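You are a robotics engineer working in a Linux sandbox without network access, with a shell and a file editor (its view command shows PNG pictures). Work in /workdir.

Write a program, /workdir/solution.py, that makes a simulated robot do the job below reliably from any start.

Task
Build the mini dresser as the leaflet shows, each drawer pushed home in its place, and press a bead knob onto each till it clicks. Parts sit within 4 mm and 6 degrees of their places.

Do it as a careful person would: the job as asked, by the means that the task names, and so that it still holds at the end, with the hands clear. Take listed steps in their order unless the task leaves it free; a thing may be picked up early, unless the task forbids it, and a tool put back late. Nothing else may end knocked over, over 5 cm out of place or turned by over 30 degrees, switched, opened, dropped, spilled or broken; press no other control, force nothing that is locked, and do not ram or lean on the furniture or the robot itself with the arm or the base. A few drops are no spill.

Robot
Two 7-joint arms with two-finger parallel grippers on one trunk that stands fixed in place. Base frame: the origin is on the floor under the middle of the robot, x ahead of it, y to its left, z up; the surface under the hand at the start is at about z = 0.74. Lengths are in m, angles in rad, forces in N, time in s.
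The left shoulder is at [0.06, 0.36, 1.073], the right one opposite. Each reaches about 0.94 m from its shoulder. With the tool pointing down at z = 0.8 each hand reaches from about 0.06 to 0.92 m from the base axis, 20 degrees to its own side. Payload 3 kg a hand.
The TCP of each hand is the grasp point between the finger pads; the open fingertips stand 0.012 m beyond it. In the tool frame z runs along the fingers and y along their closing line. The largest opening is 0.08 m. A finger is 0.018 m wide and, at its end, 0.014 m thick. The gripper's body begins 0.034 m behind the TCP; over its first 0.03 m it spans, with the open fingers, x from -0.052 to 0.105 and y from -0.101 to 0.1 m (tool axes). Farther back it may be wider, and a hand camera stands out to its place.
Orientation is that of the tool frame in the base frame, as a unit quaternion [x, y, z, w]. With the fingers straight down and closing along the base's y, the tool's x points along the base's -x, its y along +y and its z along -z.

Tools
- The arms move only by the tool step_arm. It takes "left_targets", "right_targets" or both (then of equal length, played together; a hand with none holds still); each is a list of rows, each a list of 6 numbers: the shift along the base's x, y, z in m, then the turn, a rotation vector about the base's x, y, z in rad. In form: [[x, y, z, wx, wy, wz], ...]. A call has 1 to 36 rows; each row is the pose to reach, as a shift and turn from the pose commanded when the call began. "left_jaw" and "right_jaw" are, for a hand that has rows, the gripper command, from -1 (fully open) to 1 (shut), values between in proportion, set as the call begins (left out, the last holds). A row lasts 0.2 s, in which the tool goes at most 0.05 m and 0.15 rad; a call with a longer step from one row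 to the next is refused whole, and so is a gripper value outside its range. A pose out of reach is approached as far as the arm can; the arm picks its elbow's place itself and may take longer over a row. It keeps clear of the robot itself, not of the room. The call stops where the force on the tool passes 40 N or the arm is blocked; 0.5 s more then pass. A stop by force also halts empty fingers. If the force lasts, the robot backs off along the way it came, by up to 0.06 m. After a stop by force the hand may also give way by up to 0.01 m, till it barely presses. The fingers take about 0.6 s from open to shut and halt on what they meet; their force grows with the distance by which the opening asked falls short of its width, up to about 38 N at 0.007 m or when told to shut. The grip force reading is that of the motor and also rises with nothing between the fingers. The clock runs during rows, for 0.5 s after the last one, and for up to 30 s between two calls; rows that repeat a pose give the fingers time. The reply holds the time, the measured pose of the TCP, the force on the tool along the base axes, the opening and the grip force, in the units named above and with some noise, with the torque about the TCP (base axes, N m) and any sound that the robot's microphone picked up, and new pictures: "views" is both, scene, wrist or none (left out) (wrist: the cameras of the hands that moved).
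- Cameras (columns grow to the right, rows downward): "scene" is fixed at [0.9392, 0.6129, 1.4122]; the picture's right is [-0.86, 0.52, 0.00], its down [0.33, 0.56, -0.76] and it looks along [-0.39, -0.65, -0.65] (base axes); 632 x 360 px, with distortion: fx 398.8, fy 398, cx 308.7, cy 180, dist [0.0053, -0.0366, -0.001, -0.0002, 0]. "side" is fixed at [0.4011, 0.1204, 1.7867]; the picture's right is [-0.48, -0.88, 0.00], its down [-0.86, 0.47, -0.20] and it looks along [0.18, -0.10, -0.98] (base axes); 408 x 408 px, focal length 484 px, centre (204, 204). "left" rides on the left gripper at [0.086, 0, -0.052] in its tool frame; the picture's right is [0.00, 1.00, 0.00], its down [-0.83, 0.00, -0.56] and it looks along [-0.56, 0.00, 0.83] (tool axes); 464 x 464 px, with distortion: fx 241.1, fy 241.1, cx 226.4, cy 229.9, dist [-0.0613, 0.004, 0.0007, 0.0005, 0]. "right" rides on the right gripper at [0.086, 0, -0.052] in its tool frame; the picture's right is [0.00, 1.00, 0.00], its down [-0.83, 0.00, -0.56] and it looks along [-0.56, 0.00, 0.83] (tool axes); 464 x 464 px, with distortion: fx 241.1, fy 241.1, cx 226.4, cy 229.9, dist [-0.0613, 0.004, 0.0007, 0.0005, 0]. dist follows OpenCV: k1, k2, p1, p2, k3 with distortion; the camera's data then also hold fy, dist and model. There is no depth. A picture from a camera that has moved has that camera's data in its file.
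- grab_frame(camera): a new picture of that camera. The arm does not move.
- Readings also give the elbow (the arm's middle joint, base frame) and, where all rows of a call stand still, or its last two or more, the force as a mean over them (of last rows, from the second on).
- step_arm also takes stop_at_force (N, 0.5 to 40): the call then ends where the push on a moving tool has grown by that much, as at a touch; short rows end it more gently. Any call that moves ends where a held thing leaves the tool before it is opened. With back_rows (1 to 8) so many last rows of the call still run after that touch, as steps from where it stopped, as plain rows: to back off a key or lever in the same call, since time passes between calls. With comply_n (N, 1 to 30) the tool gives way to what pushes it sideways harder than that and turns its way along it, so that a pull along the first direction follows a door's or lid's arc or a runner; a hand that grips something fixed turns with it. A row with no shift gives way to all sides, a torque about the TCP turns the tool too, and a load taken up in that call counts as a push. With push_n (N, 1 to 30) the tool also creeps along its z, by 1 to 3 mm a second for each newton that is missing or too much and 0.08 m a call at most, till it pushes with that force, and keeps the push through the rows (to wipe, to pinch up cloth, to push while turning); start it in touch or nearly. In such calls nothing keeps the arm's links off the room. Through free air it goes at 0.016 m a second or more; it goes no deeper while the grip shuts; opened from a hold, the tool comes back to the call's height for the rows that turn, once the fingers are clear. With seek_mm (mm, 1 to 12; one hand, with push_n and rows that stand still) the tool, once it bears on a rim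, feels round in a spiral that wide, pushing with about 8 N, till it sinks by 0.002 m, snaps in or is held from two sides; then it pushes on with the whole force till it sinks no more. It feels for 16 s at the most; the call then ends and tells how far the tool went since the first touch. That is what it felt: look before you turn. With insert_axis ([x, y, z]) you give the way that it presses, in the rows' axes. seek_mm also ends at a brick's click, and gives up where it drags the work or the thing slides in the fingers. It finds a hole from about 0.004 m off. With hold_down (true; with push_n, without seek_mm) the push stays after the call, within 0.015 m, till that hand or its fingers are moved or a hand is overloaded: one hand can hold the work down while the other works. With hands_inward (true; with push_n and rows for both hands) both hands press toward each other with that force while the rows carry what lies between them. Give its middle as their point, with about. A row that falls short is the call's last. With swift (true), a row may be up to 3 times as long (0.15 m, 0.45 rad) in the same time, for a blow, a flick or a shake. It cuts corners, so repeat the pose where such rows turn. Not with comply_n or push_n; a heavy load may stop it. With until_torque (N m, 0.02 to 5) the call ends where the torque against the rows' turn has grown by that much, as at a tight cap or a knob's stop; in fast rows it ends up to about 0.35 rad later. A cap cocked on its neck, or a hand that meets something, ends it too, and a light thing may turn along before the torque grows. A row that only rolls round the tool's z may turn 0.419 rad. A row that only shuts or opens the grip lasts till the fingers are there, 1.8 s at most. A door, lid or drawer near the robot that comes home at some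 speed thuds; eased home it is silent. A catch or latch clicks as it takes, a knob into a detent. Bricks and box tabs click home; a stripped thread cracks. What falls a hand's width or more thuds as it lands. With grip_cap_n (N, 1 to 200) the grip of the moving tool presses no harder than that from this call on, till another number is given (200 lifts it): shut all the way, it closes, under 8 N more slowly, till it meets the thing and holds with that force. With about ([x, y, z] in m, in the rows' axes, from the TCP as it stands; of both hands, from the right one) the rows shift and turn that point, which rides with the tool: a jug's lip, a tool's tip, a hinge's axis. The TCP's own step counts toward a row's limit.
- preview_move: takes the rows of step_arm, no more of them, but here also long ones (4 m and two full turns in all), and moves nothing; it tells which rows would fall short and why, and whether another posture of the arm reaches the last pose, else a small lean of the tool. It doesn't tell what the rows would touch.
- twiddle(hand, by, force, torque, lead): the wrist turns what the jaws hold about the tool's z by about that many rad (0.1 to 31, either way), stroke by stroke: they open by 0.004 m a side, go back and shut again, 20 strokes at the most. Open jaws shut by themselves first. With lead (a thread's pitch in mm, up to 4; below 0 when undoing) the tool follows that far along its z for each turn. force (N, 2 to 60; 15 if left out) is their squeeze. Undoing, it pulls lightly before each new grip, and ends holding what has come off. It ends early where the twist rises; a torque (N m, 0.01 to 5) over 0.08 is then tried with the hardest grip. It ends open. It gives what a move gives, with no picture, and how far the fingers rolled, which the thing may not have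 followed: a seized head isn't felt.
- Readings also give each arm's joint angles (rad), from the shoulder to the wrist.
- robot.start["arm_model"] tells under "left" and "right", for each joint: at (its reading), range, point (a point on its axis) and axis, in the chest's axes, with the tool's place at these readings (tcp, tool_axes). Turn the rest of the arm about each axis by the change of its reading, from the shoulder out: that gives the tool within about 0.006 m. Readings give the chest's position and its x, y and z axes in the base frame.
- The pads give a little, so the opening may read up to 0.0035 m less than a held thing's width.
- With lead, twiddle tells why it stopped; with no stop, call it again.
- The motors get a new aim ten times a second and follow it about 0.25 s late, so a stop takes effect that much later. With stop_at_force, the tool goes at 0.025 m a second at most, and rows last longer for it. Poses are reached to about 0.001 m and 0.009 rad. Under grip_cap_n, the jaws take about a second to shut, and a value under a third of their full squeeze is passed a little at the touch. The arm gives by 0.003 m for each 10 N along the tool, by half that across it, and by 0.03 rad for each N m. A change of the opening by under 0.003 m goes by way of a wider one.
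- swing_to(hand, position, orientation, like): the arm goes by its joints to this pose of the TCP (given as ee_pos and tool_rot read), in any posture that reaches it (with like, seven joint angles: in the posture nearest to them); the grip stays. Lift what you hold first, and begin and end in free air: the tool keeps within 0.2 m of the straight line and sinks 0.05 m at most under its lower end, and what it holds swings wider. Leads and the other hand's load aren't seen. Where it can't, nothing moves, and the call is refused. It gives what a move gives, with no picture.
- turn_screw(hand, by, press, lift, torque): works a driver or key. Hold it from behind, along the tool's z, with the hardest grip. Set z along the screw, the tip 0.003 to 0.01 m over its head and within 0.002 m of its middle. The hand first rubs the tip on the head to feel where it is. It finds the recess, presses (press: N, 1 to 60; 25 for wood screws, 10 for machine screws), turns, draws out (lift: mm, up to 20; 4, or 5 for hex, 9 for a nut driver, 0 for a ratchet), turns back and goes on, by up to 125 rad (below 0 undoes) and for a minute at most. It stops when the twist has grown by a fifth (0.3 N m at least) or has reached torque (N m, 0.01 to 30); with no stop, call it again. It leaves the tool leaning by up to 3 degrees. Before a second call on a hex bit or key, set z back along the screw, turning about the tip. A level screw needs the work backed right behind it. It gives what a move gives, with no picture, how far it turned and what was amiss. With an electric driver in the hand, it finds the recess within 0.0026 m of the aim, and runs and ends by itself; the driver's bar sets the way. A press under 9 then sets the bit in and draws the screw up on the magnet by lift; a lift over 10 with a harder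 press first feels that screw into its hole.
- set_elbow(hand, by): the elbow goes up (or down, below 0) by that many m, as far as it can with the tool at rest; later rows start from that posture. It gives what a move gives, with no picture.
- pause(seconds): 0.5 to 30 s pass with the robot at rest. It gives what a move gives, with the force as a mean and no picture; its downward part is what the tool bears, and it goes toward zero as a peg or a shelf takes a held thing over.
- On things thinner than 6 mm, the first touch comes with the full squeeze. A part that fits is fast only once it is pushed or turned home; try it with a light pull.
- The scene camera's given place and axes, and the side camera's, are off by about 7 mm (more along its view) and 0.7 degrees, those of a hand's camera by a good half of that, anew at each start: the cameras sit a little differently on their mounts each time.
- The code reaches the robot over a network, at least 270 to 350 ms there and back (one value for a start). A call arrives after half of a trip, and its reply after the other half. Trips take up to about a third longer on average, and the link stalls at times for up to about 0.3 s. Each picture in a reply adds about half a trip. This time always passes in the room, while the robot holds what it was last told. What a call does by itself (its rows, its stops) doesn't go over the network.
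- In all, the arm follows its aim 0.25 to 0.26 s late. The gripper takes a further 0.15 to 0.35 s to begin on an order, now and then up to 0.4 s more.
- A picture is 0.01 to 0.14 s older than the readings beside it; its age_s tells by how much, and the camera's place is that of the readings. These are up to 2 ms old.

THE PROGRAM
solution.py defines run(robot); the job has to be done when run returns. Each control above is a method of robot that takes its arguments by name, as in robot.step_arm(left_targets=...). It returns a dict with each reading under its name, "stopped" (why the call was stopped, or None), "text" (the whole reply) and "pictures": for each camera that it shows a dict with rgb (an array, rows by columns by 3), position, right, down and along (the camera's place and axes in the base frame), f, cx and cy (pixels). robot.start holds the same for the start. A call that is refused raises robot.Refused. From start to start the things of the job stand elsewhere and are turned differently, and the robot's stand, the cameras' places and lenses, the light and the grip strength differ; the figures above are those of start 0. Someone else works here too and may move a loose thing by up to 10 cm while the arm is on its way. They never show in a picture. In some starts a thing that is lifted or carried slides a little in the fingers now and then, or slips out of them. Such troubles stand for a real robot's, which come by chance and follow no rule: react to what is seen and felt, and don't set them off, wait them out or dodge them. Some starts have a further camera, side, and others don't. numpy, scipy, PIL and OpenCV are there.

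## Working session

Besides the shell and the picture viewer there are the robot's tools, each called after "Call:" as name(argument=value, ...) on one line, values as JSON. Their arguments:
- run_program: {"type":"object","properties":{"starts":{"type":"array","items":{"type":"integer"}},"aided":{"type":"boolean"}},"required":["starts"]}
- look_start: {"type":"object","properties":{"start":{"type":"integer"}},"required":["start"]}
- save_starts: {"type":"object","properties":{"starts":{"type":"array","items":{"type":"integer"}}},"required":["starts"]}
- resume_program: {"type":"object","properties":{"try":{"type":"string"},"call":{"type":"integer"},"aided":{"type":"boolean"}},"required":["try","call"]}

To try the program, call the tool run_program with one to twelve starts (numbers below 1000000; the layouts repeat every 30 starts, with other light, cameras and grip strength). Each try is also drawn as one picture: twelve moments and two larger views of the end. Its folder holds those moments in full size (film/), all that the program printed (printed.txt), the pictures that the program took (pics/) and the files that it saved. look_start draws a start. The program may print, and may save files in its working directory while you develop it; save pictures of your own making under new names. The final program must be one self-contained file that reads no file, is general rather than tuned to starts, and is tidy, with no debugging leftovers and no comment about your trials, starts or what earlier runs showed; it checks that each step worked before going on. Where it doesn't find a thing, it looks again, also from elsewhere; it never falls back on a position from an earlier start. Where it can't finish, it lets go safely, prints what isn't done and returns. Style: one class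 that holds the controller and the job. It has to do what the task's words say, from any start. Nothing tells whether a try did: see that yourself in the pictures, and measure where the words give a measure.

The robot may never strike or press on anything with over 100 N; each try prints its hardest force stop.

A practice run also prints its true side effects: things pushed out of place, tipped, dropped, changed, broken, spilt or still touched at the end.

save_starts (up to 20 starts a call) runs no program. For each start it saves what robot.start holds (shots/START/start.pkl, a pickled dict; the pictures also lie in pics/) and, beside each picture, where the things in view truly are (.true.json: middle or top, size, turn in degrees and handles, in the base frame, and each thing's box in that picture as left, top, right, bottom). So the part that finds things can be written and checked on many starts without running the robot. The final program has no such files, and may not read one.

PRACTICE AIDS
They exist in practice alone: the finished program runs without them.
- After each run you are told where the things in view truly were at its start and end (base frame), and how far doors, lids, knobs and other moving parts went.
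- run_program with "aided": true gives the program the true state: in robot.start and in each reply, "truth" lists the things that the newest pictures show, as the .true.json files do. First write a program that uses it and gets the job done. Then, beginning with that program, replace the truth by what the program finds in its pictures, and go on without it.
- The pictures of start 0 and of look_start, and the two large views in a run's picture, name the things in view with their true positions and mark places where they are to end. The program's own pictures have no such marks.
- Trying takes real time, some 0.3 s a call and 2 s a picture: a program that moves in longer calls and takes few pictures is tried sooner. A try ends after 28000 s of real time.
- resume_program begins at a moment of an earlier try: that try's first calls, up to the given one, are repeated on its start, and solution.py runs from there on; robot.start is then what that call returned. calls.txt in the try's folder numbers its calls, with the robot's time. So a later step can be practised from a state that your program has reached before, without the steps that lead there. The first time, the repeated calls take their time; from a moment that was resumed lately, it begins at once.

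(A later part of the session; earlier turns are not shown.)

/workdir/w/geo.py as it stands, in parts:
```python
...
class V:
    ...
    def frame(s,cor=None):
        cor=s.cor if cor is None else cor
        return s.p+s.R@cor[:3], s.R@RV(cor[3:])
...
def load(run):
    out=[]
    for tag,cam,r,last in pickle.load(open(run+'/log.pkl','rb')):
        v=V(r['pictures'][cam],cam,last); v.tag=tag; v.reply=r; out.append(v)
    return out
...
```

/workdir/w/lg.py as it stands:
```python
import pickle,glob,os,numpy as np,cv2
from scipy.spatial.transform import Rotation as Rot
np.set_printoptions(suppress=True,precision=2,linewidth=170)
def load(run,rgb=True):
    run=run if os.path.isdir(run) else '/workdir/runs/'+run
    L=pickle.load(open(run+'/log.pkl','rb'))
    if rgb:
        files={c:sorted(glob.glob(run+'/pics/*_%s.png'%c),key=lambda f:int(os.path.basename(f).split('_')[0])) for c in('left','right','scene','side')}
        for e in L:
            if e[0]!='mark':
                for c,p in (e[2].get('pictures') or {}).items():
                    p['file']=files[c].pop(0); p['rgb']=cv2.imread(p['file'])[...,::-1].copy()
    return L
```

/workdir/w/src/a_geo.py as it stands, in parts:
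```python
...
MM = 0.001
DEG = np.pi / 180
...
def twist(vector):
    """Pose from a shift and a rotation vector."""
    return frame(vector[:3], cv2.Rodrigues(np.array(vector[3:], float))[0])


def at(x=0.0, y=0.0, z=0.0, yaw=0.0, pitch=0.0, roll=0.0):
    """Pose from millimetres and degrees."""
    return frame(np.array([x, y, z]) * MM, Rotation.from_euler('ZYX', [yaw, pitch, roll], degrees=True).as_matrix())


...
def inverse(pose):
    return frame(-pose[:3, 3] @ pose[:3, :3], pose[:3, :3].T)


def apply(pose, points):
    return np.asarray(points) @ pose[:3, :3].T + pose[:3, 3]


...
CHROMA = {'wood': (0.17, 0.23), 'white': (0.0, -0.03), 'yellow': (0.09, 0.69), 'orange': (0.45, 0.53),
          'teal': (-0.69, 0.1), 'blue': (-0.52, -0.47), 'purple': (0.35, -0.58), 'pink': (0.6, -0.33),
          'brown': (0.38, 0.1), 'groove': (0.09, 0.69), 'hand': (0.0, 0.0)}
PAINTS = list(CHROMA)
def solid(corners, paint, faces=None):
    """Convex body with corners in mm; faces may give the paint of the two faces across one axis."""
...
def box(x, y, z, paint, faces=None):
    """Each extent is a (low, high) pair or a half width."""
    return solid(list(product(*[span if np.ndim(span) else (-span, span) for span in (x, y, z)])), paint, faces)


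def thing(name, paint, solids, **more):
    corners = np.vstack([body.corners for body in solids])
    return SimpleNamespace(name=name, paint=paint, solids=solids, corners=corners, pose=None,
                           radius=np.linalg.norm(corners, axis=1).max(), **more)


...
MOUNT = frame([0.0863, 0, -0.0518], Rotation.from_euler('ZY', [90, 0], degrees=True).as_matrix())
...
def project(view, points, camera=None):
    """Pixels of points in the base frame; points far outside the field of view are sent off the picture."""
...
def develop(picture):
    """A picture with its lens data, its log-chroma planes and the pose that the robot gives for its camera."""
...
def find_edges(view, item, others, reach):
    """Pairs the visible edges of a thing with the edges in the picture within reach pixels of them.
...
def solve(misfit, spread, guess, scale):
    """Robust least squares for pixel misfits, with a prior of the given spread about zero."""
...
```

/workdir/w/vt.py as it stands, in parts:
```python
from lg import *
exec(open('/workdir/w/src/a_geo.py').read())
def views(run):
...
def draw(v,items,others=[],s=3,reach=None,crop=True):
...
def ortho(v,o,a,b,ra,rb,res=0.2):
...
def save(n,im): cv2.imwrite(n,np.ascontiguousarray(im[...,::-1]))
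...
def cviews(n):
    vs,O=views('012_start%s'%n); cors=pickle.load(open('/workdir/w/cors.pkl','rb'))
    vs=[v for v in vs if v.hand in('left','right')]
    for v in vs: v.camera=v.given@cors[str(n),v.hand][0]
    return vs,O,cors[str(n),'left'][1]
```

View /workdir/w/a.png

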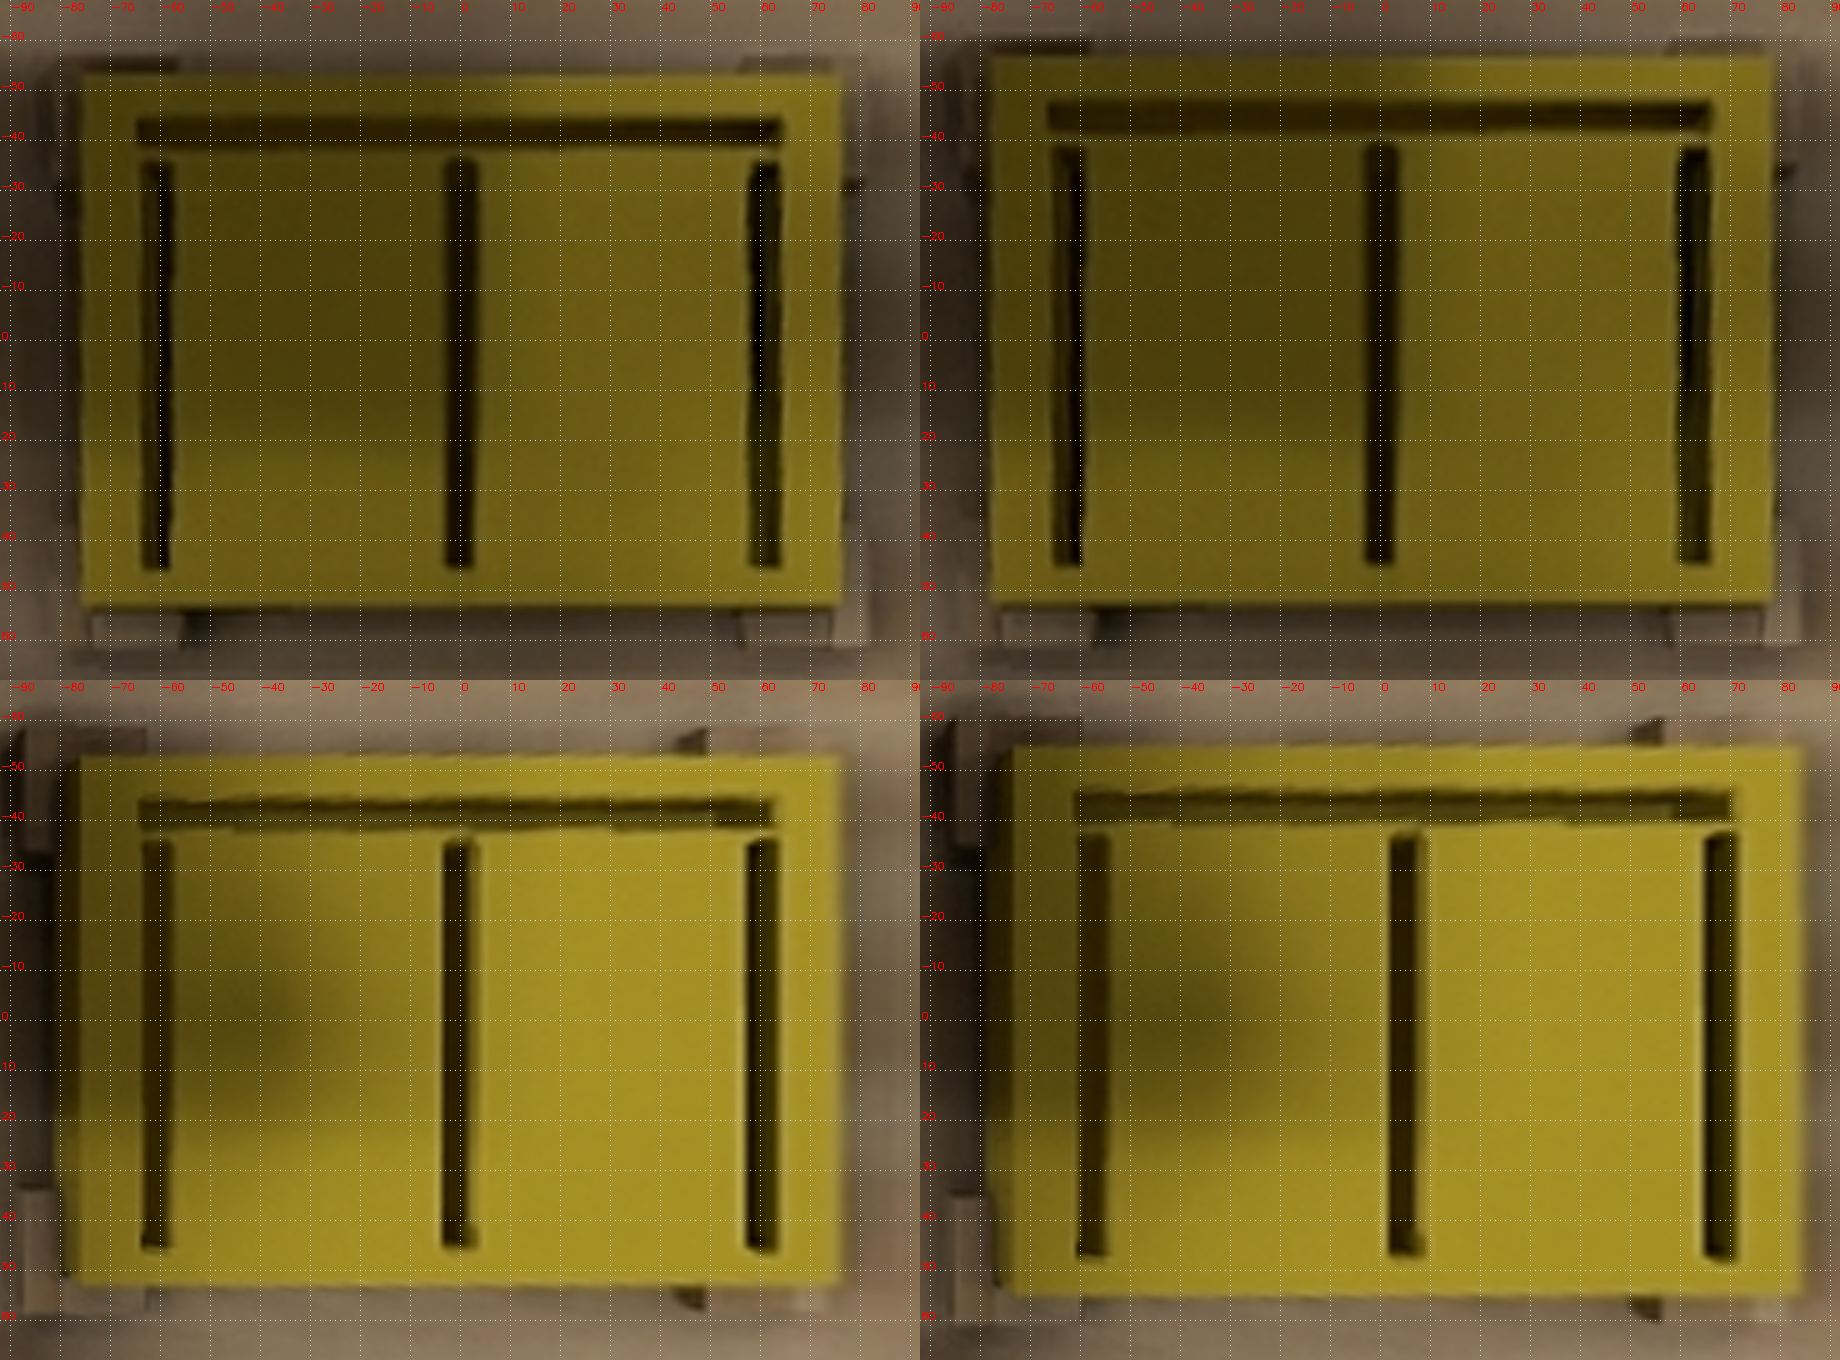

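```bash
cd /workdir/w; cat > t2.py <<'E'
from vt import *
vs,O,P=cviews(49)
g=lambda h,t,i=0:[v for v in vs if v.hand==h and v.tag==t][i]
z=0.748
# middle panel +y face and last panel -y face, rail top plane
a=ortho(g('left','wide'),O+[0.025,0.143+0.0025,z],X,-Z,(-60,60),(-125,15)); 
b=ortho(g('left','wide'),O+[0.025,0.143+0.0085,z],X,-Z,(-60,60),(-125,15)); 
c=ortho(g('left','cal',1),O+[0.025,0.143-0.0025,z],X,-Z,(-60,60),(-125,15)); 
d=ortho(g('left','wide'),O+[0.025,0.19,z+0.012],X,-Y,(-110,70),(-70,70)); 
e=ortho(g('left','shelf'),O+[-0.11,0.335,0.762],X,-Y,(-60,60),(-70,70)); 
f=ortho(g('left','top'),O+[-0.163,0.19,0.775],X,-Y,(-30,30),(-70,70)); 
save('a.png',np.vstack([np.hstack([a,b,c]),np.hstack([d,e,f])]))
E
python3 t2.py
```

```text
(no output)
```

View /workdir/w/a.png

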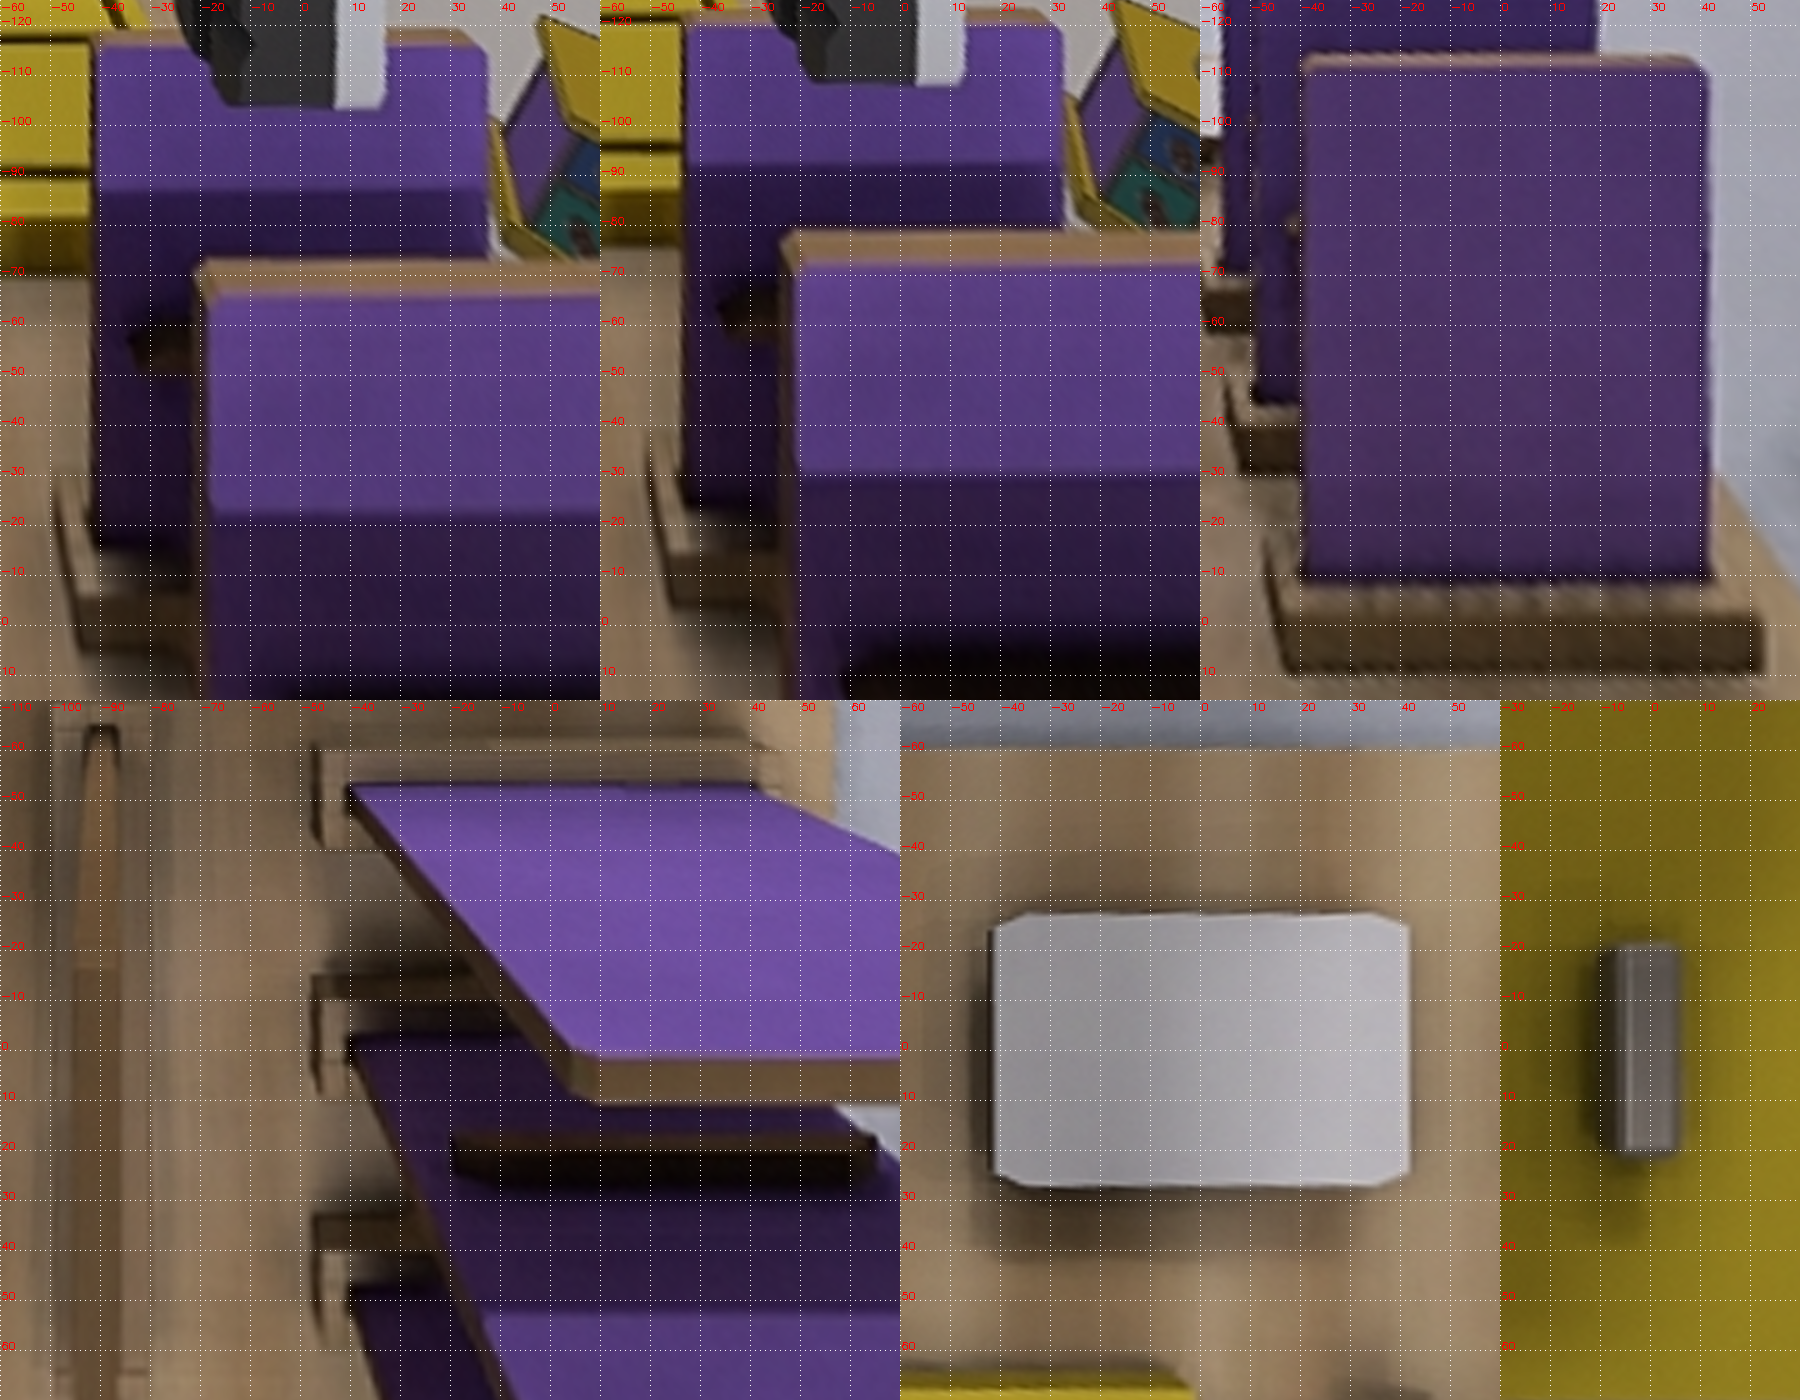

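```bash
cd /workdir/w; cat > t2.py <<'E'
from vt import *
import geo
G=geo.load('../runs/004_start0'); cor=pickle.load(open('cor0.pkl','rb'))
def mk(g):
    v=develop(g.reply['pictures'][g.name]); v.raw=g.rgb; v.camera=v.given@twist(cor[g.name]); v.state=g.state; return v
def hand(v,h='left'): return frame(v.state[h+'_ee_pos'],Rot.from_quat(v.state[h+'_tool_rot']).as_matrix())
pv=[mk(g) for g in G if g.tag=='panel']; tv=[mk(g) for g in G if g.tag=='top' and g.name=='right']; bv=[mk(g) for g in G if g.tag=='bead']
ims=[]
for v,off in((pv[2],2.5),(pv[2],8.5),(pv[1],2.5)):
    H=hand(v); ims.append(ortho(v,apply(H,[0,-off*MM,0]),-H[:3,0],H[:3,2],(-50,50),(-25,110)))
v=tv[0]; H=hand(v); t=ortho(v,apply(H,[0,0,.026]),-H[:3,0],H[:3,1],(-62,62),(-85,85))
v=tv[1]; H=hand(v); t2=ortho(v,apply(H,[0,0,.026]),-H[:3,0],H[:3,1],(-62,62),(-85,85))
b=cv2.resize(bv[0].raw[190:275,200:252],(520,850),interpolation=cv2.INTER_CUBIC); b=np.clip(b*2.2,0,255).astype(np.uint8)
top=np.hstack(ims); bot=np.hstack([t,t2,b]); top=np.pad(top,((0,0),(0,bot.shape[1]-top.shape[1]),(0,0)))
save('a.png',np.vstack([top,bot]))
E
python3 t2.py
```

```text
(no output)
```

View /workdir/w/a.png

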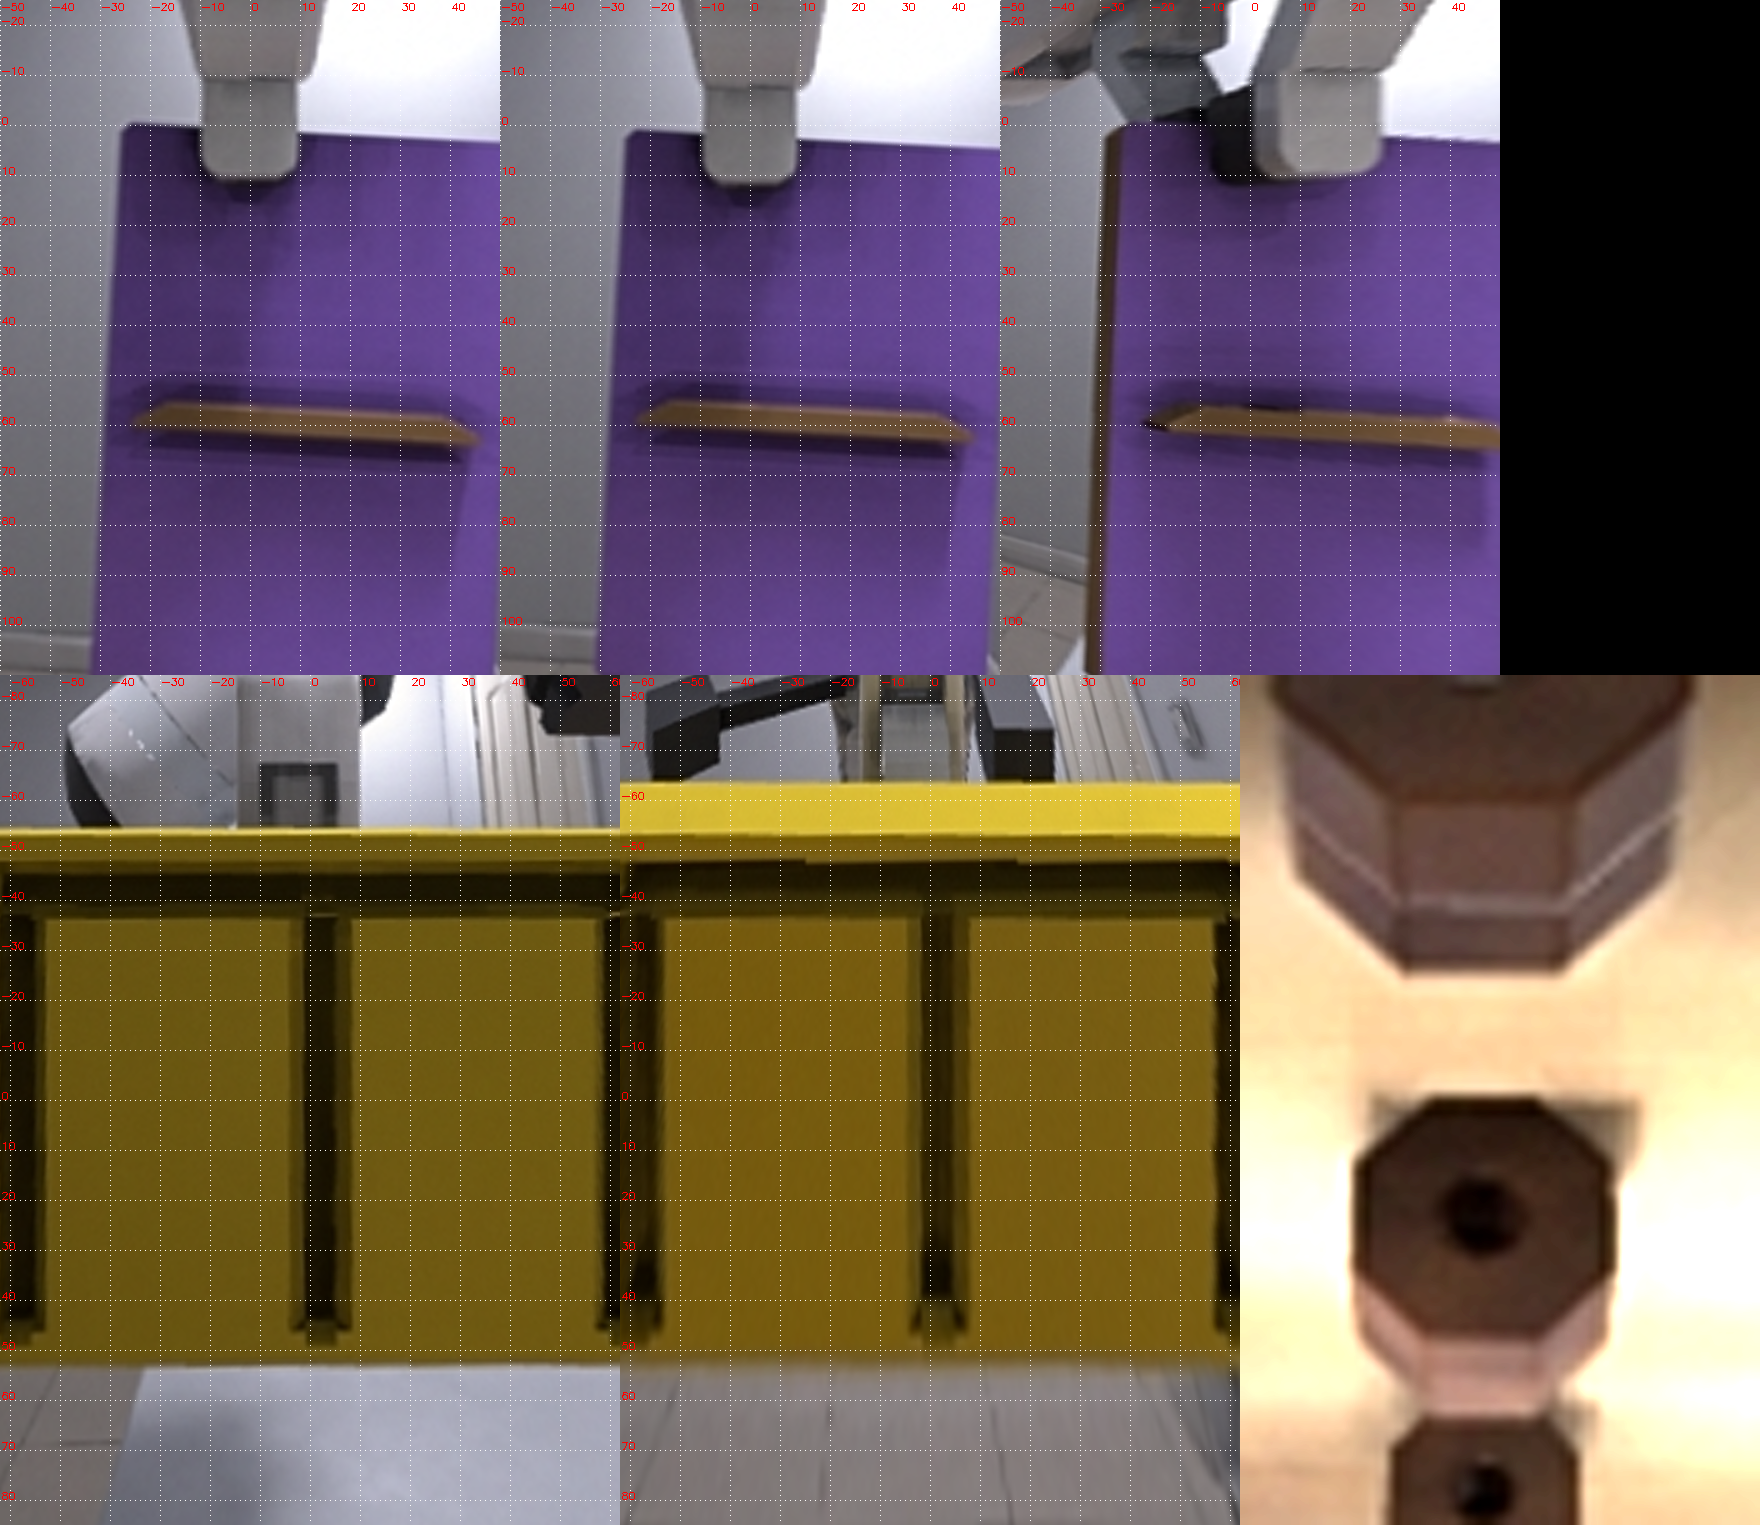

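```bash
cd /workdir/w; cat > src/b_kit.py <<'E'


# ---------------------------------------------------------------- the kit

def clipped(a, b, cut_a, cut_b):
    """Outline of a rectangle with half sizes a and b whose corners are cut off."""
    return [(u * s, v * t) for u, v in ((a, b - cut_b), (a - cut_a, b)) for s in (-1, 1) for t in (-1, 1)]


def grooves(level, half):
    """The four grooves of the plinth or the top, as dark marks on its face."""
    z = (level - 0.02, level + 0.02)
    return ([box((-45.5, 35.5), (y - half, y + half), z, 'groove') for y in (-60.5, 0, 60.5)]
            + [box((41.5 - half, 41.5 + half), 64, z, 'groove')])


def panel_shape(half, rails=()):
    body = solid([(x, y, z) for x, z in clipped(half, 57, 2, 2) for y in (-2.5, 2.5)], 'wood', (Y, 'purple'))
    return [body] + [solid([(x * end, y * side, z) for x, z in ((35, -4), (28, 1)) for end in (-1, 1)
                            for y in (2.5, 8.5)], 'wood') for side in rails]


def drawer_shape(paint):
    return [box((-37.5, -32.5), 27, 21, paint), box((42.5, 45.5), 26, (-21, 14), paint),
            box((-32.5, 45.5), (23, 26), (-21, 14), paint), box((-32.5, 45.5), (-26, -23), (-21, 14), paint),
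            box((-32.5, 42.5), 23, (-20.9, -18), paint, (Z, 'white')), box((-45.5, -37.5), 2.3, 2.3, 'brown')]


def bead_shape():
    rings = ((8.5, 8.5), (-2.5, 8.5), (-8.5, 6.5))
    return [solid([(x, y, z) for x, r in rings for y, z in clipped(r, r, 0.586 * r, 0.586 * r)], 'brown')]


def make_kit():
    """The parts by name. Each has its seat in the plinth's frame: top centre, x to the back, y to the left."""
    shelf = [solid([(x, y, z) for x, y in clipped(41.5, 27, 7, 2.5) for z in (-2.5, 2.5)], 'wood', (Z, 'white'))]
    top = [box(53, 76, 6, 'yellow'), box(6.5, 22, (6, 21), 'wood')] + grooves(-6, 5.5)
    kit = [thing('plinth', 'yellow', [box(53, 76, (-18, 0), 'yellow')] + grooves(0, 3), seat=at(), rest=18),
           thing('back panel', 'purple', panel_shape(63.5), seat=at(41.5, 0, 43, yaw=90), rest=57),
           thing('right panel', 'purple', panel_shape(40, [1]), seat=at(-5, -60.5, 43), rest=57),
           thing('middle panel', 'purple', panel_shape(40, [1, -1]), seat=at(-5, 0, 43), rest=57),
           thing('left panel', 'purple', panel_shape(40, [-1]), seat=at(-5, 60.5, 43), rest=57),
           thing('right shelf', 'white', shelf, seat=at(-3.5, -30.25, 46.5), rest=11.5),
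           thing('left shelf', 'white', shelf, seat=at(-3.5, 30.25, 46.5), rest=11.5),
           thing('top', 'yellow', top, seat=at(0, 0, 98), rest=6)]
    places = {'pink': (30.25, 21), 'teal': (-30.25, 21), 'orange': (30.25, 70), 'blue': (-30.25, 70)}
    kit += [thing(f'{paint} drawer', paint, drawer_shape(paint), seat=at(-6.5, y, z), rest=21)
            for paint, (y, z) in places.items()]
    kit += [thing(f'{paint} knob', 'brown', bead_shape(), seat=at(-53, y, z), rest=8.5)
            for paint, (y, z) in places.items()]
    return {part.name: part for part in kit}


def hand_shape(opening):
    """The gripper in its tool frame, opening in m."""
    half = opening / 2 / MM
    fingers = [body for side in (-1, 1) for body in (
        box(9.5, sorted((side * half, side * (half + 14))), (-7, 12), 'hand'),
        solid([(x * end, side * (half + y), z) for x, y, z in ((9.5, 1, -7), (9.5, 15, -7), (12, 8, -35), (12, 28, -35))
               for end in (-1, 1)], 'hand'))]
    palm = solid([(x * end, y, z) for x, z in ((20, -34), (30, -90)) for end in (-1, 1) for y in (-101, 101)], 'hand')
    return fingers + [palm, box((-52, -20), 17, (-90, -43), 'hand')]
E
cat > src/c_fit.py <<'E'


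# ---------------------------------------------------------------- finding and measuring

def refine(item, views, others, spread, reaches=(6, 3, 1.5, 1.5)):
    """Moves a thing onto its edges in the pictures; spread is its doubt in mm and degrees along its own axes.

    Returns the share of its visible edges that were found in place.
    """
    spread = np.array(spread, float) * np.repeat([MM, DEG], 3)
    prior, guess, support = item.pose, np.zeros(6), 0.0
    for reach in reaches:
        found = [find_edges(view, item, others, reach) for view in views]

        def misfit(change):
            pose = prior @ twist(change)
            return np.concatenate([((project(view, apply(pose, local)) - pixels) * normals).sum(1)
                                   for view, (local, pixels, normals, _) in zip(views, found)])

        guess = solve(misfit, spread, guess, max(0.35, reach / 5))
        item.pose = prior @ twist(guess)
        support = (np.abs(misfit(guess)) < 0.8).sum() / max(sum(edges[3] for edges in found), 12)
    return support


def paint_mask(view, paint):
    """True where a picture shows this paint."""
    a, b = view.chroma[..., 0], view.chroma[..., 1]
    light = view.rgb.max(2)
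    if paint == 'white':
        return (np.hypot(a - view.grey[0], b - view.grey[1]) < 0.13) & (light > 0.7 * cv2.blur(light, (61, 61)))
    if paint == 'brown':
        around = cv2.medianBlur(np.minimum(light, 255).astype(np.uint8), 81)
        return (light < 0.75 * around) & (a - view.grey[0] > b - view.grey[1] + 0.08) & (a > 0.1) & (b > -0.15)
    hues = np.array([np.arctan2(*CHROMA[name][::-1]) for name in PAINTS[2:8]])
    nearest = np.cos(np.arctan2(b, a)[..., None] - hues).argmax(2)
    mask = (nearest == PAINTS.index(paint) - 2) & (np.hypot(a, b) > (0.55 if paint in ('yellow', 'orange') else 0.33))
    if paint == 'yellow':
        mask &= light > 0.62 * cv2.dilate(light, np.ones((9, 9)))
    return mask
E
cat > vt_add.py <<'E'
E
python3 - <<'E'
s=open('vt.py').read()
s=s.replace("exec(open('/workdir/w/src/a_geo.py').read())","for _f in('a_geo','b_kit','c_fit'): exec(compile(open('/workdir/w/src/%s.py'%_f).read(),_f,'exec'))")
s+='''
def truekit(O,P,vs):
    K=make_kit(); K['plinth'].pose=P; o=frame(O+[0,0,.748])
    for n,a in{'back panel':at(-65,190,57,90),'right panel':at(25,140,57),'middle panel':at(25,190,57),'left panel':at(25,240,57),'right shelf':at(-110,335,11.5),'left shelf':at(15,335,11.5),
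        'pink drawer':at(-117,-245,21),'teal drawer':at(8,-155,21),'orange drawer':at(-117,-155,21),'blue drawer':at(8,-245,21),
        'pink knob':at(-153.5,-335,8.5),'teal knob':at(-93.5,-335,8.5),'orange knob':at(-33.5,-335,8.5),'blue knob':at(26.5,-335,8.5)}.items(): K[n].pose=o@a
    t=[t for v in vs for t in v.truth or [] if t['name']=='dresser top'][0]
    K['top'].pose=at(t['centre'][0]*1e3,t['centre'][1]*1e3,754,t['yaw']+90)
    for v in vs:
        h=thing('hand','hand',hand_shape(v.last[v.hand+'_gripper_width'])); h.pose=v.given@inverse(MOUNT); v.blind=[h]
    return K
'''
open('vt.py','w').write(s)
E
cat > t2.py <<'E'
from vt import *
vs,O,P=cviews(49); K=truekit(O,P,vs)
g=lambda h,t,i=0:[v for v in vs if v.hand==h and v.tag==t][i]
A=list(K.values())
a=draw(g('right','drawer'),A,s=3)[200:1100,0:1392]; b=draw(g('right','bead'),A,s=6)[400:2200:2,0:1].copy()
b=draw(g('right','bead'),A,s=5)[500:1400,900:1400]
save('a.png',np.hstack([a,b]))
v=g('left','upright'); im=draw(v,A,s=3); 
H=v.blind[0]
for s_ in H.solids:
    for e in s_.edges:
        p=project(v,apply(H.pose,np.linspace(e[0],e[1],10))); cv2.polylines(im,[((p+.5)*3).astype(np.int32)],False,(0,255,0),1)
save('b.png',im)
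E
python3 t2.py
```

```text
(no output)
```

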